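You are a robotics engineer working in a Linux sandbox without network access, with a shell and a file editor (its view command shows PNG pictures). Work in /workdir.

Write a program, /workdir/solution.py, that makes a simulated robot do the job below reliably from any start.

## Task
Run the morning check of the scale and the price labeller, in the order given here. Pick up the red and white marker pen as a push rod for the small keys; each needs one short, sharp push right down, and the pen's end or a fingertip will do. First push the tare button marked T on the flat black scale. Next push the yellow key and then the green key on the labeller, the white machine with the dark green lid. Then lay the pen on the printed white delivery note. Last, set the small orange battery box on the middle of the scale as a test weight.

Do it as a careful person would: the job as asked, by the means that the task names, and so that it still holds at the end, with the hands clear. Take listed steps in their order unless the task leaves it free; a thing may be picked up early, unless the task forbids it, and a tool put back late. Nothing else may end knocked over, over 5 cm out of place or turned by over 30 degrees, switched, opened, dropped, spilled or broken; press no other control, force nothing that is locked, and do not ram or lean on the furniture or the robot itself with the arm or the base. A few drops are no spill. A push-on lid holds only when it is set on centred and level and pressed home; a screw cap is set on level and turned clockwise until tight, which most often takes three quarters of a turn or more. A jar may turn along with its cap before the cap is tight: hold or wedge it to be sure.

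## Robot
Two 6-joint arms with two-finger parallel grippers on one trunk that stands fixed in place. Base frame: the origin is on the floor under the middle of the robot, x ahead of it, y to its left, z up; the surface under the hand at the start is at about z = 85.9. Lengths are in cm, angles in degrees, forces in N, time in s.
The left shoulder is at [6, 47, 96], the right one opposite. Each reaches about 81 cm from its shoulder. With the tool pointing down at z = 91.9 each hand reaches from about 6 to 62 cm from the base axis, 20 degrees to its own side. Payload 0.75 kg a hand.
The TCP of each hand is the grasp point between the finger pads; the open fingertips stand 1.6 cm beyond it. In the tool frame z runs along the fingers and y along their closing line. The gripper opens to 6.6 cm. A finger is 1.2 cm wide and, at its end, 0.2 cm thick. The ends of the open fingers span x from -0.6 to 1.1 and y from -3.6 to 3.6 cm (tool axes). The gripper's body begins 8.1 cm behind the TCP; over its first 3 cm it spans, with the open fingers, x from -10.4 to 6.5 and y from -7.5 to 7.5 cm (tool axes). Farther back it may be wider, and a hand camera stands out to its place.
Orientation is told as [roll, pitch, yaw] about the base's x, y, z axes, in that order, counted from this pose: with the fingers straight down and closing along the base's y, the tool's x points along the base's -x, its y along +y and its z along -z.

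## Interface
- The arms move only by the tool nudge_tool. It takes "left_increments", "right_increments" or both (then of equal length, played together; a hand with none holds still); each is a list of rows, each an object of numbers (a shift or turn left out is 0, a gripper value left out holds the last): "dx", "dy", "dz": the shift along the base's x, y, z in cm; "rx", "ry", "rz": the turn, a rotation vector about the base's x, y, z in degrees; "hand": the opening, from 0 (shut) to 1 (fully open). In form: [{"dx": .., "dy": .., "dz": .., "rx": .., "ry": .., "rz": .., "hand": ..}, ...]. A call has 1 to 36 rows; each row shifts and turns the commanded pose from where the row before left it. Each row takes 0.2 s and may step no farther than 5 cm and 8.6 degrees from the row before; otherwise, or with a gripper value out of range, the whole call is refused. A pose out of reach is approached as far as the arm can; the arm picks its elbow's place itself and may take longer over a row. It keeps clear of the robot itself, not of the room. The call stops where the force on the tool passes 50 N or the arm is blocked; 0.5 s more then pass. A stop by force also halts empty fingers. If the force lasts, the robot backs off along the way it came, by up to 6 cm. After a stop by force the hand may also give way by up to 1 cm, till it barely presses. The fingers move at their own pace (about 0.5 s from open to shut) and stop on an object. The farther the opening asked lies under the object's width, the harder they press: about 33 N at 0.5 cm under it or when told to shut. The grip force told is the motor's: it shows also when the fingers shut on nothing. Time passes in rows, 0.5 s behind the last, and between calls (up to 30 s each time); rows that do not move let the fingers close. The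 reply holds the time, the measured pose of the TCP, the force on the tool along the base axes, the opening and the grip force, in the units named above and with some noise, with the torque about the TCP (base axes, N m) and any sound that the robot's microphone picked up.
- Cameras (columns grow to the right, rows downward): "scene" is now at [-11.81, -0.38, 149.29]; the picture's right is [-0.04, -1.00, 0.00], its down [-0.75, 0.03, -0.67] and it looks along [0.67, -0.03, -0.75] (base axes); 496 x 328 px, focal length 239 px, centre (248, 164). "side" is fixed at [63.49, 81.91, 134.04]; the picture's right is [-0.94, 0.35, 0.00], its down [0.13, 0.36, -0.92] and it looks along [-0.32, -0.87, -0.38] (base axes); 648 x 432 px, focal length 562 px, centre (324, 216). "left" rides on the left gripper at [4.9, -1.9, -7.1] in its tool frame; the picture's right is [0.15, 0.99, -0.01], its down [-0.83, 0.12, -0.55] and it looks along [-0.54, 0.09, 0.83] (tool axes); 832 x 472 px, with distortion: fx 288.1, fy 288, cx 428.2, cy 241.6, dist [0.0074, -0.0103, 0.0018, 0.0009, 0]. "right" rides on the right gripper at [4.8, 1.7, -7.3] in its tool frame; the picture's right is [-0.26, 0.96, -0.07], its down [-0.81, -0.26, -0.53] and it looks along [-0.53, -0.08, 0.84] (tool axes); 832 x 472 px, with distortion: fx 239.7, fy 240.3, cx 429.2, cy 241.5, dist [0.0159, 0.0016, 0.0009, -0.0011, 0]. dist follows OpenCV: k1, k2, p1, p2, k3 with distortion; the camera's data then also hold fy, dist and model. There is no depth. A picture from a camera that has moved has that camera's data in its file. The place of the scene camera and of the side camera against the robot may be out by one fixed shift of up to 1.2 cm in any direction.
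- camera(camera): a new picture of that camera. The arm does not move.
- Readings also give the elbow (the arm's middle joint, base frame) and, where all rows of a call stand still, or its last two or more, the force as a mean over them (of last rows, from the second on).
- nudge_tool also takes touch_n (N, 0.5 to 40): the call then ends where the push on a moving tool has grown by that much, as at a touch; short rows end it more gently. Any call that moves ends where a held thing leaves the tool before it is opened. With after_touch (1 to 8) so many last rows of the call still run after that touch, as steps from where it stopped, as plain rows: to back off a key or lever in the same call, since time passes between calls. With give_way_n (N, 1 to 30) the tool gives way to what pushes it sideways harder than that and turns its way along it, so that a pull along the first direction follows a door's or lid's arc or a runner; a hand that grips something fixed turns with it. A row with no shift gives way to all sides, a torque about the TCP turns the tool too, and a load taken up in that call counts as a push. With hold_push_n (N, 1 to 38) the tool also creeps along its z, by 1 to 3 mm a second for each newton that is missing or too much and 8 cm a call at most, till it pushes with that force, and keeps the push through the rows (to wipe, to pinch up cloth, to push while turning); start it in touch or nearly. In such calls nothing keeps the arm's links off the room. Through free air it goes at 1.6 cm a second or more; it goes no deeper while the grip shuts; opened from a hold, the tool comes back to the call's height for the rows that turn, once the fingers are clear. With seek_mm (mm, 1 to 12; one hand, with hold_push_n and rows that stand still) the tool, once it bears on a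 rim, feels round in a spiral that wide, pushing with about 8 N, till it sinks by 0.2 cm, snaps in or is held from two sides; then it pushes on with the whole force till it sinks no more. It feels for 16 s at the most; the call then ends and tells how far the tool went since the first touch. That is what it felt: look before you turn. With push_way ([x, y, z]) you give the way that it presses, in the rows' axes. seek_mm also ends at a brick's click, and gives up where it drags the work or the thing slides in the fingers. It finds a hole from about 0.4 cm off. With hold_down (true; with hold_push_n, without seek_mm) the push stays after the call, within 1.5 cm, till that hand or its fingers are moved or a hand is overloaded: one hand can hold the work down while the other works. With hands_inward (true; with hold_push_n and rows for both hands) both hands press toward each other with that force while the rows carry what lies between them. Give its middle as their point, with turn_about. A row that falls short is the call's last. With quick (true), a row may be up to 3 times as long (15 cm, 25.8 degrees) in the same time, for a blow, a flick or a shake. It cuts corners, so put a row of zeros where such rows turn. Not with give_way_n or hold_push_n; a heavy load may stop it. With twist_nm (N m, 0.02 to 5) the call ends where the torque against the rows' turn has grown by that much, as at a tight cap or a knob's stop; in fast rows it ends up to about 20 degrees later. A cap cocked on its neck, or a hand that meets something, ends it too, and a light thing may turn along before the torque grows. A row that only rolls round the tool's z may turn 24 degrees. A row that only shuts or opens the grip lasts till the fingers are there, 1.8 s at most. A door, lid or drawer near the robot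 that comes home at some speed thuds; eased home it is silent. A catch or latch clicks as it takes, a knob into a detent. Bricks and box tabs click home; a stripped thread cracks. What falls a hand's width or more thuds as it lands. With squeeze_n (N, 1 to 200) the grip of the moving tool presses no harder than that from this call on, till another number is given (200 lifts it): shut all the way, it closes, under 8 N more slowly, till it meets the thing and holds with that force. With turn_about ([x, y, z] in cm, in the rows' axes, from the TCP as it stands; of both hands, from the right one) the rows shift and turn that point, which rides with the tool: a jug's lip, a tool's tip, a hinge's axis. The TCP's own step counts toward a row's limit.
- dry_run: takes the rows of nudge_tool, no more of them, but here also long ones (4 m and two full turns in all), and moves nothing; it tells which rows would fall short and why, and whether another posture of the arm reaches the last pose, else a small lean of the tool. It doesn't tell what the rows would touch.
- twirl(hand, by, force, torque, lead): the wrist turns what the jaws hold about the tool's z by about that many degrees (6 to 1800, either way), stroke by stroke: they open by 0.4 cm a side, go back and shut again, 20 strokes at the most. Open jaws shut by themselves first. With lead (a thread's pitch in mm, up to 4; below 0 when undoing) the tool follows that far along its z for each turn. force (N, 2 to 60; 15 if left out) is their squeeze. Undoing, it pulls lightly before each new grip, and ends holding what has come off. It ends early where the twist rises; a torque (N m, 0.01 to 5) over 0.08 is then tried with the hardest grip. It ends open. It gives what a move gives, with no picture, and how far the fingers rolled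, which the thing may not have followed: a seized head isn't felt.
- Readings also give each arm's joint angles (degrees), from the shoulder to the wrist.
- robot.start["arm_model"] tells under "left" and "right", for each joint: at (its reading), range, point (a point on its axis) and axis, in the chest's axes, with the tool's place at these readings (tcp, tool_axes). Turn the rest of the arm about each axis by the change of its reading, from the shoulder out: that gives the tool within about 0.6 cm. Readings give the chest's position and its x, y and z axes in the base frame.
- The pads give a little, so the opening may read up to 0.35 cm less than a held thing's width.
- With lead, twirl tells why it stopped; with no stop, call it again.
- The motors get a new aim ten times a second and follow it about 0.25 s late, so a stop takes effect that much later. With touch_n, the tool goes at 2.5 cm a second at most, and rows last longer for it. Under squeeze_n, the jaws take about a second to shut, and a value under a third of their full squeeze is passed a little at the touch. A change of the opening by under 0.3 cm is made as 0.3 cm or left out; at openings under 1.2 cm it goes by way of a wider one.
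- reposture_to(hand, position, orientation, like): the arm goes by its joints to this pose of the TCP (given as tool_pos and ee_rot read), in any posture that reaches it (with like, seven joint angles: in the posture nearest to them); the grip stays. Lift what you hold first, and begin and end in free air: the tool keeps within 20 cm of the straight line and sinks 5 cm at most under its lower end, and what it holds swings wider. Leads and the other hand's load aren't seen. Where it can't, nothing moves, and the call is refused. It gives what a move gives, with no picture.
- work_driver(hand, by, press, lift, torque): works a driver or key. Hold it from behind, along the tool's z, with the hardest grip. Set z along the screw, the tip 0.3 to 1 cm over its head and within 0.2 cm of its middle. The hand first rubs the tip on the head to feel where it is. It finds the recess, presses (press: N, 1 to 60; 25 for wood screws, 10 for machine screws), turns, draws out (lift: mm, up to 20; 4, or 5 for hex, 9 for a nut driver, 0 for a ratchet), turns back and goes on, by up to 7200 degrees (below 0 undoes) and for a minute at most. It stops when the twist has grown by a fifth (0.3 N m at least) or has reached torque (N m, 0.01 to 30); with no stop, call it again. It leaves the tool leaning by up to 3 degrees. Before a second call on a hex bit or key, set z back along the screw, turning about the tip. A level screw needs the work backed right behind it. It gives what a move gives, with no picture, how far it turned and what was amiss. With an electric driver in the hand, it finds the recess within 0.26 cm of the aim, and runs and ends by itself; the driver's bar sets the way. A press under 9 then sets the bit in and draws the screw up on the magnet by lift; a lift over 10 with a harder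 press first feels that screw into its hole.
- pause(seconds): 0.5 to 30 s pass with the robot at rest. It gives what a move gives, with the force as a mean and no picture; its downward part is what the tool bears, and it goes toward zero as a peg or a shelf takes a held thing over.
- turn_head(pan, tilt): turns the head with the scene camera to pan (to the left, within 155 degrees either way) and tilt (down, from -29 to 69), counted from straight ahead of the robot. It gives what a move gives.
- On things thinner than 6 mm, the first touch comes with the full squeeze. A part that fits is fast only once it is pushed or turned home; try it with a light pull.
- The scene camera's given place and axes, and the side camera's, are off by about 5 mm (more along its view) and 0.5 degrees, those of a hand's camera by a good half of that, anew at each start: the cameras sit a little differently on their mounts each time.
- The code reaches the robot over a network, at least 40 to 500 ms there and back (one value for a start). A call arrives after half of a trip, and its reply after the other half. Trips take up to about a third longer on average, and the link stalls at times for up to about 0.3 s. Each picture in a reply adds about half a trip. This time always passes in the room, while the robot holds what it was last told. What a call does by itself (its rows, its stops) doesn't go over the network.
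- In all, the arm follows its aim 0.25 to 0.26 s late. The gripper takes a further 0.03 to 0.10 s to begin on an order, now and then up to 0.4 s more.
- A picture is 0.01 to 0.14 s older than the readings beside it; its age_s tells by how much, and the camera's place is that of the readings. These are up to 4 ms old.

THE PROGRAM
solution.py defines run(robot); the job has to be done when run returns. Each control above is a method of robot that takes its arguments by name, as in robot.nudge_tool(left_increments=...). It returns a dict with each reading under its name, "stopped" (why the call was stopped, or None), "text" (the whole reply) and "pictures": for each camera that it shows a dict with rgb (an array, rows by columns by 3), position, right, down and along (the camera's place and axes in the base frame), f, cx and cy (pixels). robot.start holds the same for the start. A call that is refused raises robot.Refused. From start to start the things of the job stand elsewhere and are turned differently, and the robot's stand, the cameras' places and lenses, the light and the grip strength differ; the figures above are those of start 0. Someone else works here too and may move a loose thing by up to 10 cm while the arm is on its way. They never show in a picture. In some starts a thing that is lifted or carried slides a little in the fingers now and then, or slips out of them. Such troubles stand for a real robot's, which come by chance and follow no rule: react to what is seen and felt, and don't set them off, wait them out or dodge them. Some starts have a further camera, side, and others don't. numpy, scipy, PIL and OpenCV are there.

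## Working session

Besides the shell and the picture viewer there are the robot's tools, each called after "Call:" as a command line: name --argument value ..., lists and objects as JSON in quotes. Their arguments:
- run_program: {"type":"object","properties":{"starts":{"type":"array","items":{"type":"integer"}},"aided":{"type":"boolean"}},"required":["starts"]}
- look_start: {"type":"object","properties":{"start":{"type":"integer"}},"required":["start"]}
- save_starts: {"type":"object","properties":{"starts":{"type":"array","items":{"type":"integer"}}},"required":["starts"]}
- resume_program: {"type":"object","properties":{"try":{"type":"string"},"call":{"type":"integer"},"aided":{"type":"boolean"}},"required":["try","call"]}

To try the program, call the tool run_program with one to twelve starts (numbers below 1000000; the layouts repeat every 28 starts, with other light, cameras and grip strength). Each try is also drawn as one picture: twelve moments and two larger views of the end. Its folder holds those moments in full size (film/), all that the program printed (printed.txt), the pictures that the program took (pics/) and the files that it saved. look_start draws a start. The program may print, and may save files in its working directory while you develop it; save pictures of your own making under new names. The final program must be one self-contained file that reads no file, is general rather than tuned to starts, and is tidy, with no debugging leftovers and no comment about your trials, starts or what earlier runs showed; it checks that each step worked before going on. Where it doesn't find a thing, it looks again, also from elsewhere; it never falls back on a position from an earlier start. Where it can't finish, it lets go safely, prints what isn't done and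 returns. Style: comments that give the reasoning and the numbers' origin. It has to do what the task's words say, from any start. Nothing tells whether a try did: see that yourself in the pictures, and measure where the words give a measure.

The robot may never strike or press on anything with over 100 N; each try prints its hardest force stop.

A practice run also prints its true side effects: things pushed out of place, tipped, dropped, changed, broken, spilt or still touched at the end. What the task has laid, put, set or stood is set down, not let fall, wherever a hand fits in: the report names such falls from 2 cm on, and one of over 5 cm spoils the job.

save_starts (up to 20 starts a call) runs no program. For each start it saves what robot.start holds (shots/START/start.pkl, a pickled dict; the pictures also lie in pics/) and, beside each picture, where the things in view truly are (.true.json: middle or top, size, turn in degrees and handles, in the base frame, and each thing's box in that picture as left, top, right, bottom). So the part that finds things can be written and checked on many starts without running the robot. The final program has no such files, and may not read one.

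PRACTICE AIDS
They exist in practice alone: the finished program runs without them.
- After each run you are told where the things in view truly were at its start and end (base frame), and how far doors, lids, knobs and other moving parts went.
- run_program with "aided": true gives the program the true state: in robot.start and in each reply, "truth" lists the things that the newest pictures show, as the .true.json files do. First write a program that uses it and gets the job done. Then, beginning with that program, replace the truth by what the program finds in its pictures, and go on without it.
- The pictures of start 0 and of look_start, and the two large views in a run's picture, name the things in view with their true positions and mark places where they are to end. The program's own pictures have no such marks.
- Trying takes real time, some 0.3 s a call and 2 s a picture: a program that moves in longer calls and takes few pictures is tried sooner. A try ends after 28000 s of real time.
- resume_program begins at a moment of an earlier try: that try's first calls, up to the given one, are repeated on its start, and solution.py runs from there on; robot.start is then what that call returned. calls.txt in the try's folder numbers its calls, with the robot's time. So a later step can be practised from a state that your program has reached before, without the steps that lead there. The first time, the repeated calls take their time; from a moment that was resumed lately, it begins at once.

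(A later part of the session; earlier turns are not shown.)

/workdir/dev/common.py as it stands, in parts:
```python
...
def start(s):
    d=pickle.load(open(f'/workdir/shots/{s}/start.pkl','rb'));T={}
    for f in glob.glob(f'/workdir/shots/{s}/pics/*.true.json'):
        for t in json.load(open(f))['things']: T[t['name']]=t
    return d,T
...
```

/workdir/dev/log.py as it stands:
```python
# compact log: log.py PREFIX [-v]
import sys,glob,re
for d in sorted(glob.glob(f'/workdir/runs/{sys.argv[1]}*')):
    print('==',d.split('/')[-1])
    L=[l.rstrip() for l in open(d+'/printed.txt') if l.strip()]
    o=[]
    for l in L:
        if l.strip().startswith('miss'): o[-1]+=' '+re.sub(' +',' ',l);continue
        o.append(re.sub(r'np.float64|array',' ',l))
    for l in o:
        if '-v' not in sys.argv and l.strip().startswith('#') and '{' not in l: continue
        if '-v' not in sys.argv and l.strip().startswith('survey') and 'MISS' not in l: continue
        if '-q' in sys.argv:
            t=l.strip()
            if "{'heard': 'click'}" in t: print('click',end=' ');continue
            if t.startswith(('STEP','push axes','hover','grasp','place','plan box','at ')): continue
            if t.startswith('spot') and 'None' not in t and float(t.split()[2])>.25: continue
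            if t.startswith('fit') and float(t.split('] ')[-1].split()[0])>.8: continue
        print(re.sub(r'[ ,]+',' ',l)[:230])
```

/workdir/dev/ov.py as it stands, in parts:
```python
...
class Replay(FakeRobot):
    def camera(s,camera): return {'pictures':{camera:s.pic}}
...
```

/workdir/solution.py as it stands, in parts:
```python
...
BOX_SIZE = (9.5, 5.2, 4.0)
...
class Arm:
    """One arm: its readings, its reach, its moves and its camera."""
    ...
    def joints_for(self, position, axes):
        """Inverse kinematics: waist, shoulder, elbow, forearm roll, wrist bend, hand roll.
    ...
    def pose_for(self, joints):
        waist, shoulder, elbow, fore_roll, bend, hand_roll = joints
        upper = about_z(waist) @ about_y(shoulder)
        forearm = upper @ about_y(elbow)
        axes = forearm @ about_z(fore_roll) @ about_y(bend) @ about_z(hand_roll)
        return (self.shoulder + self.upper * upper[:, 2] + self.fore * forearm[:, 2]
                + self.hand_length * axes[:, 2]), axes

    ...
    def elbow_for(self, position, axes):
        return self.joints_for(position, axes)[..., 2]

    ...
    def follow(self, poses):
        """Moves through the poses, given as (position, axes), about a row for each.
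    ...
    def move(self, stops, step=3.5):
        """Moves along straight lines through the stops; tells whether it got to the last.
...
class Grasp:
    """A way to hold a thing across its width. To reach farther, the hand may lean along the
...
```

```bash
cd /workdir && python dev/log.py 025_start197 -v | sed -n '/STEP set the box/,/#84/p' | grep -v "survey [skn]" | cut -c1-150; cat > dev/exp4.py <<'E'

def fold(self, per, rest):
    joints, poses = self.joints_for(self.position, self.axes), []
    while joints[2] < 48:
        for shoulder, elbow in ((0,-0.15),(-per/2-0.4,0),(0.4,0),(0,per)):
            joints = joints + (0,shoulder,elbow,0,0,0)
            position, axes = self.pose_for(joints)
            poses += [(position + self.hand_length*(self.axes-axes)[:,2], self.axes)]*rest
    return self.follow(poses)
def run(robot):
    robot.start['pictures']=robot.camera(camera='left')['pictures']
    Arm.calibrate=lambda *a:None
    arm=Arm(robot,'left')
    arm.load=Grasp('box',np.array(BOX_SIZE),55,0,0,6.6)
    arm.lag=np.array([0,-2.5,0,0,0,0])
    p,a=arm.position.copy(),arm.axes.copy()
    for per,rest in ((6,2),(6,1),(4,1),(9,1)):
        print(per,rest,arm.elbow_for(arm.position,arm.axes))
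        end=(p+[-10,9,1],a)
        ok=fold(arm,per,rest)
        print(arm.elbow_for(arm.position,arm.axes))
        arm.move([end],2.5)
        print(arm.move([(p+[.2,-.2,1],a)],2.5))
E
cat src/*.py dev/exp4.py dev/debug.py > solution.py
```

```text
STEP set the box on the scale
 plan box [16.52 4.19 inf inf]
 grasp 2.19 lean 55 tilt 0 way 180.0 offset [0.89 0. 3.19]
 #65 t151.1 L 3 [24.17 55.04 114.35] [-0.5 -1.5 0.1] F [7.1 4.9 6.0] w 6.54 0.0 grip<pick_up
 #66 t157.2 L 25 [47.15 3.27 97.53] [-0.1 -22.8 -45.4] F [-16.8 18.3 -6.3] w 6.54 0.0 move<travel miss [ 0.03 -0.04 -1.88]
 #67 pic v011 left locate<first_look<pick_up
 spot box 0.9 ( ([55.24 -5.94 86.8 ]) 135 (4.0))
 fit box [55.12 -5.69 86.64] 135 0.998 skew [ 2.63 -1.99 -0.02] 0.98 [47]
 grasp 2.37 lean 55 tilt 0 way 180.0 offset [0.89 0. 3.19]
 #68 t161.1 L 9 [53.09 -3.44 94.71] [-0.2 -54.5 -44.9] F [2.5 -1.6 5.6] w 6.54 0.1 move<travel miss [ 0.08 0.14 -0.53]
 #69 t162.7 L 3 [53.09 -3.44 94.71] [-0.2 -54.5 -44.9] F [1.3 -1.7 6.1] w 6.54 0.1 grip<pick_up
 #70 pic v012 left locate<pick_up<weigh_box
 fit box [62.23 -4.29 86.38] 148 0.978 skew [ 0.07 0.74 -5.97] 0.77 [44]
Trying to set the box on the scale: the box is not clearly seen.
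STEP set the box on the scale
 #71 t170.4 L 30 [24.29 54.74 115.02] [-0.4 -1.6 0.3] F [-5.6 -4.0 -9.4] w 6.54 0.1 move<park miss [ 0.29 -0.26 2.02]
 #73 pic v013 scene overviews<survey<attempt
 survey pen 0.79 [49.9 13.58 86.03] 324 1.8
 survey box 0.88 [62.92 -2.89 86.03] 140 4.0
 plan box [12.93 7.51 inf inf]
 grasp 5.51 lean 60 tilt 0 way 180.0 offset [-0.29 0. 3.42]
 #74 t182.1 L 3 [24.3 54.74 115.03] [-0.4 -1.6 0.3] F [-5.4 -4.8 -11.1] w 6.54 0.1 grip<pick_up
 #75 t188.1 L 25 [51.54 4.69 97.4] [-0.1 -28.6 -40.3] F [-18.1 15.3 -5.8] w 6.54 0.0 move<travel miss [-0.37 0.05 -1.61]
 #76 pic v014 left locate<first_look<pick_up
 spot box 0.9 ( ([63.14 -3.42 86.69]) 142 (4.0))
 fit box [63.01 -3.39 86.68] 142 1.0 skew [ 2.37 -1.5 0. ] 1.0 [42]
 grasp 5.54 lean 60 tilt 0 way 180.0 offset [-0.29 0. 3.42]
 #77 t192.0 L 8 [59.19 -0.21 94.93] [0.7 -59.9 -38.6] F [-0.2 -2.1 5.3] w 6.54 0.0 move<travel miss [-0.12 0.27 -0.27]
 #78 t193.5 L 3 [59.18 -0.21 94.93] [0.6 -59.9 -38.6] F [0.0 -2.2 5.9] w 6.54 0.0 grip<pick_up
 #79 pic v015 left locate<pick_up<weigh_box
 fit box [63.26 -2.2 86.59] 142 1.0 skew [ 4.12 -1.22 -0.32] 0.93 [46]
 #80 t195.9 L 3 [60.77 -0.41 93.03] [0.1 -60.1 -38.7] F [-16.0 14.3 2.3] w 6.54 0.0 move<go miss [-0.02 -0.17 -0.28]
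 #81 t198.3 L 7 [63.07 -1.91 89.93] [0.0 -59.8 -38.4] F [-22.1 19.4 1.8] w 6.54 0.1 move<go miss [ 0.04 0.11 -0.08]
 at grasp [ 0.04 0.11 -0.08]
 #82 t201.2 L 3 [63.08 -1.93 89.9] [-0.6 -59.8 -37.6] F [-9.0 7.1 4.4] w 4.67 4.1 grip<pick_up
 #83 t203.6 L 7 [63.28 -2.12 93.14] [0.2 -59.2 -38.6] F [5.0 -5.4 -12.6] w 4.61 4.3 move<go miss [ 0.25 -0.1 -0.76]
 place 0.93 [40.12 -2.15 86.16] 250.0
 #84 t205.3 L 22 [62.72 -2.13 91.64] [0.8 -57.3 -40.6] F [-19.3 17.8 -3.4] w 4.61 3.4 move<travel {'stopped': 'stopped in row 4 (left hand): the force
STEP set the box on the scale
 #93 pic v016 scene overviews<survey<attempt
 place 0.93 [40.12 -2.15 86.16] 250.0
 #94 t222.3 L 21 [61.06 -2.03 90.86] [2.2 -52.2 -47.8] F [-23.3 20.5 -1.4] w 4.51 4.3 move<travel {'stopped': 'stopped in row 5 (left hand): the force
 #95 t224.2 L 21 [60.97 -1.97 90.86] [2.3 -52.1 -48.5] F [-21.8 18.7 -2.8] w 4.51 4.3 move<travel {'stopped': 'stopped in row 5 (left hand): the force
 #96 t226.0 L 20 [61.1 -2.09 91.28] [2.6 -52.7 -48.8] F [-7.7 6.9 -3.1] w 4.51 4.3 move<travel {'stopped': 'stopped in row 4 (left hand): the force on
 #97 t227.6 L 21 [61.04 -2.01 90.8] [2.5 -52.4 -48.6] F [-16.3 13.4 -4.2] w 4.51 4.1 move<travel {'stopped': 'stopped in row 4 (left hand): the force 
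 #98 t229.5 L 20 [60.79 -1.86 90.18] [1.8 -51.3 -48.6] F [-12.2 10.8 -1.9] w 4.51 4.6 move<travel {'stopped': 'stopped in row 5 (left hand): the force
 #99 t231.1 L 21 [60.69 -1.83 90.06] [1.3 -51.0 -48.1] F [12.1 -10.1 0.6] w 4.51 3.8 move<travel {'stopped': 'stopped in row 4 (left hand): the force 
 #100 t233.2 L 20 [60.37 -1.63 90.36] [1.3 -49.9 -48.9] F [-20.0 18.0 -2.9] w 4.51 4.6 move<travel {'stopped': 'stopped in row 5 (left hand): the forc
 #101 t234.8 L 3 [60.42 -1.61 90.43] [1.5 -49.9 -49.0] F [-22.2 18.4 -2.7] w 4.51 4.4 check<travel
Trying to set the box on the scale: the left arm was stopped.
STEP set the box on the scale
 #103 pic v017 scene overviews<survey<attempt
 place 0.93 [40.12 -2.15 86.16] 250.0
 #104 t239.4 L 20 [59.03 -1.74 90.8] [0.6 -46.8 -52.9] F [-22.2 19.4 -2.8] w 4.49 3.0 move<travel {'stopped': 'stopped in row 6 (left hand): the force
 #105 t241.3 L 20 [58.82 -1.75 90.27] [0.4 -46.3 -53.2] F [-12.0 9.6 -2.2] w 4.49 4.0 move<travel {'stopped': 'stopped in row 5 (left hand): the force
 #106 t242.9 L 20 [58.75 -1.73 90.2] [0.2 -46.0 -53.1] F [6.1 -5.3 0.9] w 4.49 3.6 move<travel {'stopped': 'stopped in row 3 (left hand): the force on
 #107 t244.5 L 19 [58.58 -1.59 90.01] [-0.3 -45.4 -52.8] F [-10.3 8.2 -1.6] w 4.49 4.0 move<travel {'stopped': 'stopped in row 4 (left hand): the forc
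 #108 t246.5 L 19 [58.5 -1.35 91.06] [-0.4 -44.8 -53.7] F [-18.8 15.2 -4.5] w 4.49 3.5 move<travel {'stopped': 'stopped in row 5 (left hand): the forc
 #109 t248.1 L 19 [58.44 -1.31 90.74] [-0.4 -44.6 -53.6] F [-16.7 13.2 -4.4] w 4.49 4.2 move<travel {'stopped': 'stopped in row 4 (left hand): the for
 #110 t249.7 L 19 [58.38 -1.18 90.3] [-0.6 -44.2 -53.5] F [-11.3 10.0 -3.7] w 4.49 3.7 move<travel {'stopped': 'stopped in row 3 (left hand): the forc
 #111 t251.3 L 3 [58.38 -1.18 90.29] [-0.6 -44.2 -53.5] F [-14.7 11.1 -3.7] w 4.49 3.5 check<travel
Trying to set the box on the scale: the left arm was stopped.
STEP set the box on the scale
 #113 pic v018 scene overviews<survey<attempt
 place 0.93 [40.12 -2.15 86.16] 250.0
 #114 t255.4 L 17 [58.21 -0.99 90.15] [-0.8 -44.6 -53.7] F [-16.6 14.1 -2.4] w 4.49 3.6 move<travel {'stopped': 'stopped in row 4 (left hand): the for
 #115 t257.4 L 18 [57.68 -0.91 90.08] [-1.4 -43.5 -54.5] F [-15.1 14.1 -2.9] w 4.49 3.5 move<travel {'stopped': 'stopped in row 5 (left hand): the for
 #116 t259.4 L 18 [57.58 -0.97 91.23] [-1.5 -43.2 -55.3] F [-21.3 17.8 -4.9] w 4.49 3.7 move<travel {'stopped': 'stopped in row 6 (left hand): the for
 #117 t261.0 L 18 [57.61 -0.89 90.68] [-1.8 -43.3 -55.3] F [9.3 -4.5 0.7] w 4.49 3.8 move<travel {'stopped': 'stopped in row 3 (left hand): the force 
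 #118 t262.8 L 18 [57.4 -0.82 90.3] [-2.3 -42.8 -55.4] F [10.1 -8.2 0.5] w 4.49 4.1 move<travel {'stopped': 'stopped in row 4 (left hand): the force o
 #119 t264.8 L 18 [56.99 -0.64 90.55] [-2.9 -41.9 -56.1] F [-17.8 15.5 -4.0] w 4.49 4.1 move<travel {'stopped': 'stopped in row 6 (left hand): the for
 #120 t266.6 L 17 [56.81 -0.62 90.4] [-3.4 -41.5 -56.1] F [10.1 -7.5 0.6] w 4.49 3.4 move<travel {'stopped': 'stopped in row 4 (left hand): the force 
 #121 t268.1 L 3 [56.84 -0.57 90.37] [-3.4 -41.4 -55.9] F [4.3 -3.0 0.7] w 4.42 5.1 check<travel
Trying to set the box on the scale: the left arm was stopped.
STEP clear the right hand
STEP clear the left hand
 place 0.58 [50.12 62.85 86.16] 80.0
 #122 t269.9 L 36 [56.84 -0.61 90.07] [-3.4 -41.8 -56.1] F [-2.9 2.9 -2.4] w 4.42 4.6 move<travel {'stopped': 'stopped in row 3 (left hand): the force
 #123 t271.5 L 36 [56.81 -0.66 90.04] [-3.6 -42.2 -56.0] F [-0.6 -0.4 -2.5] w 4.42 4.7 move<travel {'stopped': 'stopped in row 3 (left hand): the forc
 #124 t273.2 L 36 [56.46 -0.57 90.13] [-3.9 -42.8 -56.1] F [-1.9 1.0 -2.6] w 4.42 4.3 move<travel {'stopped': 'stopped in row 4 (left hand): the force
 #125 t274.8 L 36 [56.36 -0.58 90.26] [-3.5 -43.3 -56.7] F [4.5 -4.2 -2.6] w 4.42 4.4 move<travel {'stopped': 'stopped in row 3 (left hand): the force
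 #126 t276.3 L 36 [56.14 -0.34 89.98] [-3.2 -43.2 -56.9] F [-10.8 7.6 -2.1] w 4.42 4.4 move<travel {'stopped': 'stopped in row 3 (left hand): the forc
 #127 t278.0 L 36 [56.07 -0.18 90.69] [-3.3 -44.4 -57.0] F [-14.9 13.1 -4.3] w 4.42 4.9 move<travel {'stopped': 'stopped in row 4 (left hand): the for
 #128 t279.6 L 36 [56.05 -0.22 90.53] [-3.2 -44.7 -57.0] F [-14.4 11.7 -5.0] w 4.42 4.7 move<travel {'stopped': 'stopped in row 3 (left hand): the for
 #129 t281.3 L 3 [56.04 -0.2 90.5] [-3.1 -44.6 -57.1] F [-15.0 12.2 -4.1] w 4.42 4.1 check<travel
Trying to clear the left hand: the left arm was stopped.
STEP clear the left hand
 place 0.58 [50.12 62.85 86.16] 80.0
 #130 t283.0 L 36 [55.92 -0.23 90.15] [-3.7 -45.1 -56.6] F [4.6 -5.1 -0.8] w 4.42 4.6 move<travel {'stopped': 'stopped in row 3 (left hand): the force
 #131 t284.6 L 36 [55.73 -0.16 90.06] [-4.0 -45.2 -56.6] F [-15.0 11.9 -3.2] w 4.42 4.7 move<travel {'stopped': 'stopped in row 4 (left hand): the for
 #132 t286.3 L 36 [55.7 -0.23 91.32] [-3.6 -47.3 -56.7] F [5.5 -4.6 -1.2] w 4.42 4.7 move<travel {'stopped': 'stopped in row 4 (left hand): the force 
 #133 t287.9 L 36 [55.54 -0.03 90.91] [-3.3 -47.2 -57.2] F [-1.9 1.6 -2.2] w 4.42 4.6 move<travel {'stopped': 'stopped in row 4 (left hand): the force
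 #134 t289.6 L 36 [55.22 0.1 90.38] [-4.0 -46.8 -56.8] F [5.2 -4.0 -1.2] w 4.42 4.2 move<travel {'stopped': 'stopped in row 3 (left hand): the force o
 #135 t291.2 L 36 [55.06 0.23 90.57] [-4.0 -47.0 -56.8] F [-2.1 1.6 -3.1] w 4.42 3.8 move<travel {'stopped': 'stopped in row 4 (left hand): the force 
 #136 t293.3 L 36 [55.13 -0.05 93.05] [-4.8 -48.1 -56.2] F [5.3 -3.6 0.3] w 4.42 4.3 move<travel {'stopped': 'stopped in row 6 (left hand): the force 
 #137 t294.9 L 3 [55.12 -0.05 93.04] [-4.8 -48.1 -56.2] F [5.2 -3.7 0.8] w 4.42 4.4 check<travel
Trying to clear the left hand: the left arm was stopped.
STEP clear the left hand
 place 0.58 [50.12 62.85 86.16] 80.0
 #138 t296.9 L 36 [55.43 -0.14 94.53] [-5.1 -48.8 -55.9] F [4.7 -4.4 -0.2] w 4.42 5.1 move<travel {'stopped': 'stopped in row 5 (left hand): the arm w
 #139 t298.4 L 3 [55.43 -0.14 94.52] [-5.1 -48.8 -55.9] F [4.1 -3.4 1.2] w 4.42 4.5 check<travel
Trying to clear the left hand: the left arm was stopped.
STEP clear the left hand
 place 0.58 [50.12 62.85 86.16] 80.0
 #140 t306.6 L 36 [49.94 62.52 102.69] [3.8 -60.9 77.1] F [0.6 -2.1 2.8] w 4.44 5.0 move<travel
 #141 t308.7 L 5 [49.76 62.52 93.78] [3.5 -60.8 77.5] F [1.3 -0.7 3.5] w 4.44 5.0 move<travel miss [-0.31 -0.04 0.7 ]
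 #142 t310.2 L 3 [49.99 62.58 91.17] [0.0 -60.1 79.9] F [1.4 -1.2 2.6] w 4.44 4.7 move<go miss [-0.08 0.02 0.09]
 #143 t311.4 L 1 [50.01 62.6 90.73] [0.2 -60.1 79.8] F [-0.5 -0.7 3.6] w 4.44 4.6 touch_down<set_down
 #144 t312.5 L 1 [50.05 62.58 90.34] [0.2 -60.2 79.8] F [0.9 -1.6 4.3] w 4.44 4.5 touch_down<set_down
 #145 t313.7 L 1 [50.04 62.6 90.02] [0.0 -60.2 79.9] F [1.3 -0.6 2.4] w 4.44 5.3 touch_down<set_down
 #146 t314.9 L 1 [50.05 62.6 89.68] [0.1 -60.2 79.8] F [0.2 -1.3 4.0] w 4.44 4.9 touch_down<set_down
 #147 t316.0 L 1 [50.0 62.61 89.33] [0.2 -60.2 79.9] F [1.1 -1.1 2.6] w 4.44 4.9 touch_down<set_down
 #148 t317.2 L 1 [50.08 62.64 89.02] [0.0 -60.4 79.9] F [1.8 -1.3 5.0] w 4.42 4.7 touch_down<set_down
 #149 t318.4 L 1 [50.13 62.68 88.8] [-0.3 -60.7 80.1] F [2.9 0.1 7.3] w 4.42 4.6 touch_down<set_down
 #150 t319.5 L 1 [50.15 62.7 88.58] [-0.6 -60.9 80.4] F [2.2 -1.0 7.2] w 4.42 4.2 touch_down<set_down
 #151 t320.7 L 1 [50.21 62.84 88.29] [-0.9 -61.1 80.6] F [2.5 2.6 7.8] w 4.4 4.2 touch_down<set_down
 #152 t321.9 L 1 [50.22 62.9 88.03] [-1.2 -61.3 80.9] F [2.4 0.7 9.8] w 4.4 4.4 touch_down<set_down
 #153 t323.1 L 1 [50.2 62.9 88.0] [-0.4 -61.2 80.0] F [5.6 3.5 3.1] w 4.4 4.0 touch_down<set_down
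 at place [ 0.13 0.34 -1.58]
 #154 t324.9 L 3 [50.05 62.75 87.83] [-0.3 -60.7 80.2] F [3.7 0.8 1.7] w 6.6 0.1 grip<release
 #155 t327.1 L 6 [49.52 58.14 92.73] [1.0 -60.6 78.9] F [0.4 2.0 -9.6] w 6.6 0.0 move<go miss [ 0.27 -0.14 -0.2 ]
 #156 t332.8 L 23 [24.47 54.91 113.96] [-1.1 0.1 1.5] F [10.5 2.8 5.9] w 6.6 0.1 move<park miss [ 0.47 -0.09 0.96]
Not done: set the box on the scale; see that the pen is still on the note.
```

Call:
resume_program --try "025_start197" --call 83

```text
start 197: the program ran to its end; ended at 256 s after 19 calls; force stops 12, the hardest at 50 N; side effects: battery box is still touched; picture: runs/026_start197/film.png
truly, at the start (base frame, cm): marker pen middle [43.7, 31.7, 87.0], turned 28.0 degrees; kitchen scale tare button middle [51.0, -30.2, 88.0], slid to -0.0 (shut 0.0, open 0.2); clear key middle [64.8, -23.9, 96.3], slid to -0.0 (shut 0.0, open 0.2); print key middle [65.4, -18.4, 96.3], slid to -0.0 (shut 0.0, open 0.2); delivery note middle [49.0, 13.1, 86.1], turned 3.0 degrees; battery box middle [55.3, -5.1, 88.1], turned 135.0 degrees; kitchen scale pan top [45.0, -20.0, 87.9], turned 3.0 degrees; kitchen scale middle [45.0, -21.8, 87.0], turned 3.0 degrees; price labeller middle [69.2, -27.9, 96.9], turned -97.0 degrees
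truly, at the end (base frame, cm): marker pen middle [49.4, 13.4, 87.0], turned -32.0 degrees; kitchen scale tare button middle [51.1, -30.1, 88.0], slid to -0.0 (shut 0.0, open 0.2); clear key middle [64.8, -23.9, 96.3], slid to -0.0 (shut 0.0, open 0.2); print key middle [65.4, -18.4, 96.3], slid to -0.0 (shut 0.0, open 0.2); delivery note middle [49.0, 13.0, 86.1], turned 3.0 degrees; battery box middle [63.8, -3.2, 92.4]; kitchen scale pan top [45.0, -20.0, 87.9], turned 3.0 degrees; boxed bulb middle [78.6, 7.0, 91.9], turned -138.0 degrees; labeller roll lid middle [73.6, -22.4, 96.7], turned to -0.0 degrees (shut 0.0, open 105.0); kitchen scale middle [45.1, -21.8, 87.0], turned 3.0 degrees; price labeller middle [69.2, -27.9, 96.9], turned -97.0 degrees; fabric softener pouch middle [99.3, 18.5, 104.3], turned -72.0 degrees; right bench drawer middle [42.7, -41.0, 74.2], slid to 0.0 (shut 0.0, open 33.0); left bench drawer middle [51.4, 34.5, 74.2], slid to 0.0 (shut 0.0, open 33.0)
truly, parts that move: kitchen scale tare button slides from 0 (shut) to 2 (open) mm: -0 at the start, -0 to -0 on the way, -0 at the end; clear key slides from 0 (shut) to 2 (open) mm: -0 at the start, -0 to -0 on the way, -0 at the end; print key slides from 0 (shut) to 2 (open) mm: -0 at the start, -0 to -0 on the way, -0 at the end; right bench drawer slides from 0 (shut) to 330 (open) mm: 0 at the start, 0 to 0 on the way, 0 at the end; left bench drawer slides from 0 (shut) to 330 (open) mm: 0 at the start, 0 to 0 on the way, 0 at the end; labeller roll lid turns from 0 (shut) to 105 (open) degrees: -0 at the start, -0 to -0 on the way, -0 at the end
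```

```bash
cd /workdir && python dev/log.py 026 -v | cut -c1-150 | head -40
```

```text
== 026_start197
 #1 pic v001 left
6 2 28.175881381929408
 #2 t207.4 L 36 [62.39 -1.74 90.29] [-0.3 -56.3 -38.3] F [-24.8 21.4 -1.4] w 4.61 4.2 fold {'stopped': 'stopped in row 10 (left hand): the force on th
32.597225677068636
 #3 t211.2 L 13 [53.72 6.8 94.15] [-0.1 -58.6 -37.8] F [12.2 -14.0 -12.7] w 4.59 3.1 move miss [ 0.44 -0.06 0.01]
 #4 t215.5 L 15 [63.02 -2.19 93.59] [1.0 -59.3 -39.9] F [-25.6 22.7 -3.5] w 4.59 3.6 move miss [-0.46 0.15 -0.55]
True
6 1 29.174676665830155
 #5 t218.8 L 27 [62.07 -1.55 90.1] [0.5 -54.6 -39.7] F [-4.5 3.7 -2.7] w 4.59 3.8 fold {'stopped': 'stopped in row 12 (left hand): the force on the to
32.64591604068072
 #6 t222.7 L 13 [53.57 6.85 94.56] [0.2 -58.9 -38.5] F [11.2 -14.2 -12.0] w 4.59 3.3 move miss [ 0.29 -0.01 0.42]
 #7 t227.0 L 16 [63.13 -2.31 93.53] [0.5 -59.2 -38.6] F [-25.3 23.1 -3.3] w 4.59 3.9 move miss [-0.35 0.03 -0.61]
True
4 1 27.738521648845875
 #8 t230.2 L 35 [62.44 -1.85 90.8] [0.2 -55.6 -38.6] F [-22.4 19.7 -2.5] w 4.59 3.3 fold {'stopped': 'stopped in row 12 (left hand): the force on the 
30.3656708818557
 #9 t234.0 L 15 [55.75 4.7 90.32] [0.6 -55.4 -38.8] F [-9.3 13.2 -0.6] w 4.59 3.8 move {'stopped': 'stopped in row 14 (left hand): the force on the to
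 #10 t237.8 L 14 [63.78 -2.68 92.82] [-0.4 -58.2 -38.0] F [-26.7 24.1 -3.0] w 4.59 3.6 move miss [ 0.3 -0.34 -1.32]
True
9 1 20.00365329889158
 #11 t240.0 L 30 [63.12 -2.33 91.65] [-0.1 -54.5 -38.8] F [-20.7 18.2 -3.2] w 4.59 3.2 fold {'stopped': 'stopped in row 7 (left hand): the force on th
20.332998575179666
 #12 t242.3 L 18 [61.97 -1.3 90.36] [-0.2 -53.5 -38.5] F [-22.7 20.5 -2.0] w 4.57 3.9 move {'stopped': 'stopped in row 7 (left hand): the force on the
 #13 t244.5 L 17 [61.91 -1.18 90.82] [0.2 -52.7 -38.6] F [-17.2 17.2 -5.0] w 4.57 3.5 move {'stopped': 'stopped in row 6 (left hand): the force on the
 #14 t246.8 L 18 [61.77 -1.08 90.86] [-0.1 -51.9 -38.8] F [-16.1 13.7 -4.3] w 4.57 3.6 move {'stopped': 'stopped in row 6 (left hand): the force on th
 #15 t248.7 L 17 [61.71 -0.92 91.13] [0.3 -51.0 -38.9] F [-17.2 15.6 -5.1] w 4.57 3.6 move {'stopped': 'stopped in row 5 (left hand): the force on the
 #16 t250.8 L 17 [61.86 -1.03 92.95] [0.1 -51.4 -38.6] F [-20.9 19.2 -3.8] w 4.57 3.1 move {'stopped': 'stopped in row 5 (left hand): the force on the
 #17 t252.3 L 18 [61.75 -0.86 91.62] [0.2 -50.7 -38.5] F [-20.9 18.2 -4.8] w 4.57 3.4 move {'stopped': 'stopped in row 3 (left hand): the force on the
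 #18 t254.3 L 18 [61.74 -0.87 91.93] [0.4 -50.6 -38.6] F [-19.3 17.0 -5.6] w 4.57 3.6 move {'stopped': 'stopped in row 6 (left hand): the force on the
 #19 t256.1 L 4 [63.7 -2.41 94.2] [0.5 -59.4 -38.6] F [-14.4 14.2 -0.2] w 4.57 3.3 move miss [ 0.22 -0.07 0.06]
True
```

```bash
cd /workdir && ls && wc -l src/*.py && cat mk && cat src/10_core.py src/40_arm.py
```

```text
dev
mk
pics
runs
shots
solution.py
src
start0
  101 src/10_core.py
  228 src/20_view.py
  257 src/30_things.py
  272 src/40_arm.py
  236 src/50_plan.py
  348 src/60_job.py
 1442 total
#!/bin/bash
cd /workdir; cat src/*.py dev/debug.py > solution.py; python -m pyflakes solution.py 2>/dev/null | grep -v redefinition; python -c "import ast;ast.parse(open('solution.py').read())"
import copy
from functools import partial

import cv2
import numpy as np
from scipy import ndimage
from scipy.optimize import least_squares
from scipy.spatial.transform import Rotation
from scipy.stats import siegelslopes

# Lengths are in cm and angles in degrees throughout.

# Nominal sizes of the things, measured on the things themselves. They may differ by
# some percent, so they serve as priors only.
PEN_LENGTH, PEN_RADIUS = 13.5, 0.9
BOX_SIZE = (9.5, 5.2, 4.0)
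NOTE_SIZE = (21.0, 14.8)                # an A5 sheet
SCALE_SIZE = (17.0, 22.0, 1.8)          # the display lies at its -y end
TARE_AT = (5.5, -8.6, 2.1)              # top of the T button, from the scale's foot centre
PAN_AT = (0.0, 1.8, 1.8)                # middle of the weighing surface, beside the display
KEY_SPACING, KEY_HEIGHT = 5.5, 10.35    # the labeller's keys; height over the bench
BENCH_GUESS = 86.0                      # the task's figure, good to 1 cm; refined by touch

UP = np.array([0.0, 0.0, 1.0])
FINGERS_DOWN = np.diag([-1.0, 1.0, -1.0])


class Trouble(Exception):
    """A step cannot be finished."""


# ---------------------------------------------------------------- geometry

def turn(vector):
    """Rotation matrix (or a stack of them) of a rotation vector in degrees."""
    return Rotation.from_rotvec(vector, degrees=True).as_matrix()


def turn_vector(matrix):
    return Rotation.from_matrix(matrix).as_rotvec(degrees=True)


def about_z(angle):
    return turn(np.multiply.outer(angle, UP))


def about_y(angle):
    return turn(np.multiply.outer(angle, [0.0, 1.0, 0.0]))


def about_x(angle):
    return turn(np.multiply.outer(angle, [1.0, 0.0, 0.0]))


def heading(vector):
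    return np.degrees(np.arctan2(vector[..., 1], vector[..., 0]))


def wrap(angle, period=360.0):
    return (angle + period / 2) % period - period / 2


def length(vector):
    return np.linalg.norm(vector, axis=-1)


def unit(vector):
    return vector / length(vector)[..., None]


def at_height(point, z):
    return np.array([point[0], point[1], z])


def attitude(yaw, lean=0.0, roll=0.0):
    """Tool axes: fingers down, rolled about themselves, leant towards +x, then yawed."""
    return about_z(yaw) @ about_y(-lean) @ about_z(roll) @ FINGERS_DOWN


class Block:
    """An upright cuboid: the centre of its foot, its yaw, its nominal size and the
    factor by which it looks larger than that."""

    def __init__(self, foot, yaw, size, zoom=1.0):
        self.foot, self.size = np.array(foot, float), np.array(size, float)
        self.yaw, self.zoom = float(yaw), zoom

    def point(self, local):
        return self.foot + self.zoom * np.asarray(local, float) @ about_z(self.yaw).T

    def local(self, points):
        return (points - self.foot) @ about_z(self.yaw) / self.zoom

    def corners(self):
        signs = [(x, y, z) for z in (0, 1) for x, y in ((.5, .5), (-.5, .5), (-.5, -.5), (.5, -.5))]
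        return self.point(np.array(signs) * self.size)

    def distance(self, points):
        """Signed distance from the surface, negative inside."""
        over = np.abs(self.local(points) - UP * self.size[2] / 2) - self.size / 2
        return length(np.maximum(over, 0)) + np.minimum(over.max(axis=-1), 0)


# ---------------------------------------------------------------- the arms

FULL_OPENING, FULL_SQUEEZE = 6.6, 200
# The straighter the elbow, the larger the force along the arm that the joints' friction
# feigns: 20 N at a bend of 80 degrees, and up to the 50 N that stop a move under 38.
EASY_ELBOW = 42.0
# A finger's cross sections in the tool frame, read off pictures of the hand:
# z, least x, greatest x, thickness. The first is the fingertip.
FINGER = ((1.6, -0.1, 0.83, 0.15), (0.0, -0.75, 1.4, 0.95), (-1.6, -1.4, 2.0, 1.8),
          (-3.5, -2.2, 3.0, 2.9), (-5.5, -2.4, 2.2, 3.0))
TIP_Z, TIP_NEAR_X, TIP_FAR_X = FINGER[0][:3]
# Points on the rest of the hand: rail, bracket, camera and wrist.
HAND_BODY = np.array(
    [(x, y, z) for x in (-3, 2.5) for y in np.linspace(-7.5, 7.5, 7) for z in (-8.1, -11)]
    + [(x, y, z) for x, z in ((-6, -10), (-9.5, -8.1), (-10.4, -11)) for y in (-2.2, 2.2)]
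    + [(x, y, z) for x, z in ((5, -6.3), (6.7, -7.8)) for y in (-2.5, 0, 2.5)]
    + [(x, y, z) for x, y in ring(4.0, 6) for z in (-15, -21)])


def finger_points(width, side):
    return np.array([(x, side * (width / 2 + y), z) for z, low, high, thickness in FINGER
                     for x in (low, high) for y in (0, thickness)])


def fingertip(axes):
    """From the TCP to the point of the fingers' ends that meets a level surface first."""
    tipped = np.clip(axes[..., 2, 0] / 0.3, -1, 1)
    x = (TIP_NEAR_X + TIP_FAR_X) / 2 - tipped * (TIP_FAR_X - TIP_NEAR_X) / 2
    return x[..., None] * axes[..., 0] + TIP_Z * axes[..., 2]


class Arm:
    """One arm: its readings, its reach, its moves and its camera."""

    def __init__(self, robot, side):
        self.robot, self.side = robot, side
        model = robot.start["arm_model"][side]
        shoulder, elbow, wrist = np.array(model["point"], float)[[1, 3, 5]]
        self.shoulder = shoulder + robot.start["chest position"]
        self.upper, self.fore = length(elbow - shoulder), length(wrist - elbow)
        self.hand_length = length(np.array(model["tcp"]) - wrist)
        self.lag = np.zeros(6)      # by how much each joint trails its command
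        self.load = None
        self.read(robot.start)

        view = View(robot.start["pictures"][side])
        self.mount = (view.position - self.position) @ self.axes
        self.mount_axes = self.axes.T @ view.axes
        self.mount_error, self.tip_sightings = np.zeros(3), []
        self.skew = np.zeros(3)
        self.calibrate(view, self.position, self.axes)

    def read(self, reply):
        self.reply = reply
        self.position = np.array(reply[self.side + "_tool_pos"], float)
        euler = Rotation.from_euler("xyz", reply[self.side + "_ee_rot"], degrees=True)
        self.axes = euler.as_matrix() @ FINGERS_DOWN
        self.width = reply[self.side + "_grip_width"]

    # ---- reach

    def joints_for(self, position, axes):
        """Inverse kinematics: waist, shoulder, elbow, forearm roll, wrist bend, hand roll.
        Shoulder and elbow count from the upright and from the stretched arm."""
        wrist = position - self.hand_length * axes[..., 2] - self.shoulder
        span = length(wrist)
        slope = np.degrees(np.arccos(wrist[..., 2] / span))
        rise, fall = (np.degrees(np.arccos(np.clip((a * a + span ** 2 - b * b) / (2 * a * span), -1, 1)))
                      for a, b in ((self.upper, self.fore), (self.fore, self.upper)))
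        forearm = about_z(heading(wrist)) @ about_y(slope + fall)
        hand = np.swapaxes(forearm, -1, -2) @ axes
        # Rather than roll the forearm right over, the wrist bends backward.
        way = np.where(np.abs(heading(hand[..., 2])) > 120, -1, 1)
        return np.stack([heading(wrist), slope - rise, rise + fall, heading(way[..., None] * hand[..., 2]),
                         way * np.degrees(np.arccos(np.clip(hand[..., 2, 2], -1, 1))),
                         np.degrees(np.arctan2(way * hand[..., 2, 1], -way * hand[..., 2, 0]))], axis=-1)

    def pose_for(self, joints):
        waist, shoulder, elbow, fore_roll, bend, hand_roll = joints
        upper = about_z(waist) @ about_y(shoulder)
        forearm = upper @ about_y(elbow)
        axes = forearm @ about_z(fore_roll) @ about_y(bend) @ about_z(hand_roll)
        return (self.shoulder + self.upper * upper[:, 2] + self.fore * forearm[:, 2]
                + self.hand_length * axes[:, 2]), axes

    def reaches(self, position, axes, elbow=22.0):
        """Whether poses lie some degrees inside all joints' ranges, with neither the elbow
        nor the wrist straight."""
        joints = self.joints_for(position, axes)
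        return np.all((joints > (-150, -45, elbow, -100, 12, -168))
                      & (joints < (150, 79, 150, 100, 121, 168)), axis=-1)

    def elbow_for(self, position, axes):
        return self.joints_for(position, axes)[..., 2]

    def within_reach(self, point, axes, offset=(0, 0, 0), elbow=EASY_ELBOW):
        """The pose that has this point at the given offset in its tool frame, with the hand
        leant outward by as much as the arm needs to get there with its elbow bent."""
        outward = unit(np.cross(point - self.shoulder, UP))
        leant = turn(np.outer(np.arange(0, 61, 3), outward)) @ axes
        positions = point - leant @ offset
        ease = self.reaches(positions, leant) * np.minimum(self.elbow_for(positions, leant), elbow)
        return positions[ease.argmax()], leant[ease.argmax()]

    def raised(self, position, axes, z):
        """The pose over this one at the height z, with the elbow hardly straighter."""
        elbow = min(self.elbow_for(position, axes) - 3, EASY_ELBOW)
        return self.within_reach(at_height(position, z), axes, elbow=elbow)

    def give(self, position):
        """How far the hand yields up or down, in cm per N; measured by pushing on the bench."""
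        return length(position - self.shoulder) ** 2 / 20000

    # ---- moves

    def spin_and_swing(self, position, axes):
        """Splits an attitude into a yaw and a lean. The yaw is counted from the arm's own
        direction, so that a path between two yaws never crosses the wrist's end stop."""
        axis = np.cross(-UP, axes[:, 2])
        swing = axis / max(length(axis), 1e-9) * np.degrees(np.arctan2(length(axis), -axes[2, 2]))
        yaw = heading((turn(-swing) @ axes @ FINGERS_DOWN)[:, 0])
        near = heading(position - self.shoulder) - self.joints_for(position, axes)[5]
        return near + wrap(yaw - near), swing

    def path(self, stops, step=3.5):
        """Poses along straight lines through the stops, a row apart."""
        poses = [(self.position, self.axes)]
        for position, axes in stops:
            start = poses[-1]
            (yaw0, swing0), (yaw1, swing1) = (self.spin_and_swing(*start),
                                              self.spin_and_swing(position, axes))
            angle = np.hypot(yaw1 - yaw0, length(swing1 - swing0))
            count = int(np.ceil(max(length(position - start[0]) / step, angle / 6.5, 1)))
            for share in np.arange(1, count + 1) / count:
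                poses.append((start[0] + share * (position - start[0]),
                              turn(swing0 + share * (swing1 - swing0))
                              @ attitude(yaw0 + share * (yaw1 - yaw0))))
        return poses

    def play(self, rows, **options):
        """Runs the rows; tells whether they ran to their end."""
        for first in range(0, len(rows), 36):
            self.read(self.robot.nudge_tool(**{self.side + "_increments": rows[first:first + 36]},
                                            **options))
            if self.reply["stopped"]:
                self.lag = np.zeros(6)
                return False
        return True

    def follow(self, poses):
        """Moves through the poses, given as (position, axes), about a row for each.

        Friction makes each joint trail its command by a set angle, which adds up to nearly
        2 cm either way at full reach. So the command leads each joint in the direction it
        is to go. The leads were measured by stepping the joints to and fro, and are taken
        a little small so that a correction never overshoots."""
        before = self.joints_for(self.position, self.axes)
        aim, rows = self.pose_for(before + self.lag), []
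        for position, axes in poses:
            after, reach = self.joints_for(position, axes), length(position - self.shoulder)
            # The shoulder's friction grows with its torque, and so with the reach.
            lead = np.array([0.1, 0.4 + 0.013 * reach, 0.35, 0.1, 0.2, 0.1])
            sag = self.give(position) * (self.load.weight if self.load else 0)
            droop = np.degrees([0, sag / reach, 0, 0, 0, 0])
            self.lag = np.clip(self.lag + 8 * (after - before), -lead - droop, lead - droop)
            # A nearly straight elbow has to go slowly, or its drag reads as a force stop.
            haste = abs(after[2] - before[2]) / np.interp(min(after[2], before[2]), (35, 70), (2.5, 12))
            last, aim, before = aim, self.pose_for(after + self.lag), after
            change = np.r_[aim[0] - last[0], turn_vector(aim[1] @ last[1].T)]
            count = int(max(length(change[:3]) / 4.9, length(change[3:]) / 8.4, haste)) + 1
            rows += [dict(zip(("dx", "dy", "dz", "rx", "ry", "rz"), (change / count).tolist()))] * count
        ok = self.play(rows + [{}])
        trace("      miss", self.position - poses[-1][0])
        return ok

    def move(self, stops, step=3.5):
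        """Moves along straight lines through the stops; tells whether it got to the last.
        A force stop while a stretched arm draws back from the work is the friction's doing
        (see EASY_ELBOW), so the move is then taken up again."""
        poses = self.path(stops, step)
        for _ in range(7):
            if self.follow(poses[1:]):
                return True
            # After a stop the arm sags by up to 3 cm, which has to be made up for first.
            lifted = self.raised(self.position, self.axes, max(self.position[2], stops[0][0][2]) + 1.5)
            poses = self.path([lifted, lifted, *(stops[1:] or stops)], step)
            elbows = [self.elbow_for(*pose) for pose in poses]
            if "force" not in self.reply["stopped"] or elbows[0] > min(EASY_ELBOW + 10, max(elbows) - 2):
                break
        return False

    def go(self, position, axes, step=3.5):
        return self.move([(position, axes)], step)

    def settle_at(self, position, axes, tolerances):
        """Goes there and corrects until it is that near: along the fingers' closing line,
        level across that line, and in height. Tells whether the way was free: friction
        leaves it 1.5 cm off at most, and more corrections would press on what is in the way."""
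        frame = about_z(heading(axes[:, 1]))
        for _ in range(4):
            if not self.go(position, axes, step=1.5) or length(self.position - position) > 2:
                return False
            if np.all(np.abs((self.position - position) @ frame) < tolerances):
                break
        return True

    def touch_down(self, lowest, sink=0.0):
        """Steps down until the hand, or what it holds, bears on something; tells whether it
        does. The force readings are swamped by the joints' friction, so the touch is told
        from the hand falling behind its command, at a push of a few newtons."""
        behind = 0.0
        while behind < 0.6:
            before = self.position[2]
            if before < lowest:
                return False
            if not self.play([{"dz": -0.4}]):
                return True
            short = 0.4 - (before - self.position[2])
            behind = behind + short if short > 0.1 else 0.0
        # With the push taken back, the hand sinks only as far as asked when the fingers move.
        self.play([{"dz": behind - sink}])
        return True

    def grip(self, width, squeeze=FULL_SQUEEZE):
        self.play([{"hand": width / FULL_OPENING}, {}, {}], squeeze_n=squeeze)

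    # ---- the hand's camera

    def look(self):
        view = View(self.robot.camera(camera=self.side)["pictures"][self.side])
        axes = view.axes @ self.mount_axes.T
        view.pivot = view.position - axes @ self.mount
        if self.load is None:
            self.calibrate(view, view.pivot, axes)
        view.position = view.position + axes @ self.mount_error
        for side in (-1, 1):
            finger = view.pivot + finger_points(self.width, side) @ axes.T
            view.hidden |= morph(view.silhouette(finger), cv2.MORPH_DILATE, 10) & (view.value < 0.6)
        if self.load is not None:
            view.hidden |= morph(view.silhouette(view.pivot + self.load.body @ axes.T),
                                 cv2.MORPH_DILATE, 20)
        return view.skewed(self.skew)

    def calibrate(self, view, position, axes):
        """The camera sits some 0.2 cm off its given place. The fingertips' corners, whose
        place is known, show by how much whenever they stand against something light."""
        def pixel(x, y, z):
            return view.pixels(position + axes @ (x, y, z))

        grid = np.moveaxis(np.indices(view.value.shape)[::-1], 0, -1)
        for side in (-1, 1) if self.width > 2 else (0,):
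            y = side * self.width / 2
            expected = pixel(TIP_FAR_X, y, TIP_Z)
            outward = unit(unit(expected - pixel(TIP_FAR_X + 0.2, y + 0.5 * side, TIP_Z - 1))
                           + unit(expected - pixel(TIP_NEAR_X, y, TIP_Z)))
            radius = 0.9 * view.pixels_per_cm(position + TIP_Z * axes[:, 2])
            window = length(grid - expected) < radius
            black, light = np.percentile(view.value[window], (3, 65))
            dark = window & (view.value < (black + light) / 2)
            if light - black < 0.35:
                continue
            corner = grid[dark][np.argmax(grid[dark] @ outward)]
            wedge = dark[length(grid - corner) < 0.3 * radius].mean()
            if length(corner - expected) < 0.7 * radius and 0.1 < wedge < 0.45:
                self.tip_sightings.append(((TIP_FAR_X, y, TIP_Z) - self.mount, view.rays(corner) @ axes))
        if self.tip_sightings:
            tips, rays = np.swapaxes(self.tip_sightings, 0, 1)
            self.mount_error = least_squares(
                lambda error: np.r_[np.cross(tips - error, rays).ravel() / 0.05, error / 0.25],
                np.zeros(3), loss="soft_l1").x
```

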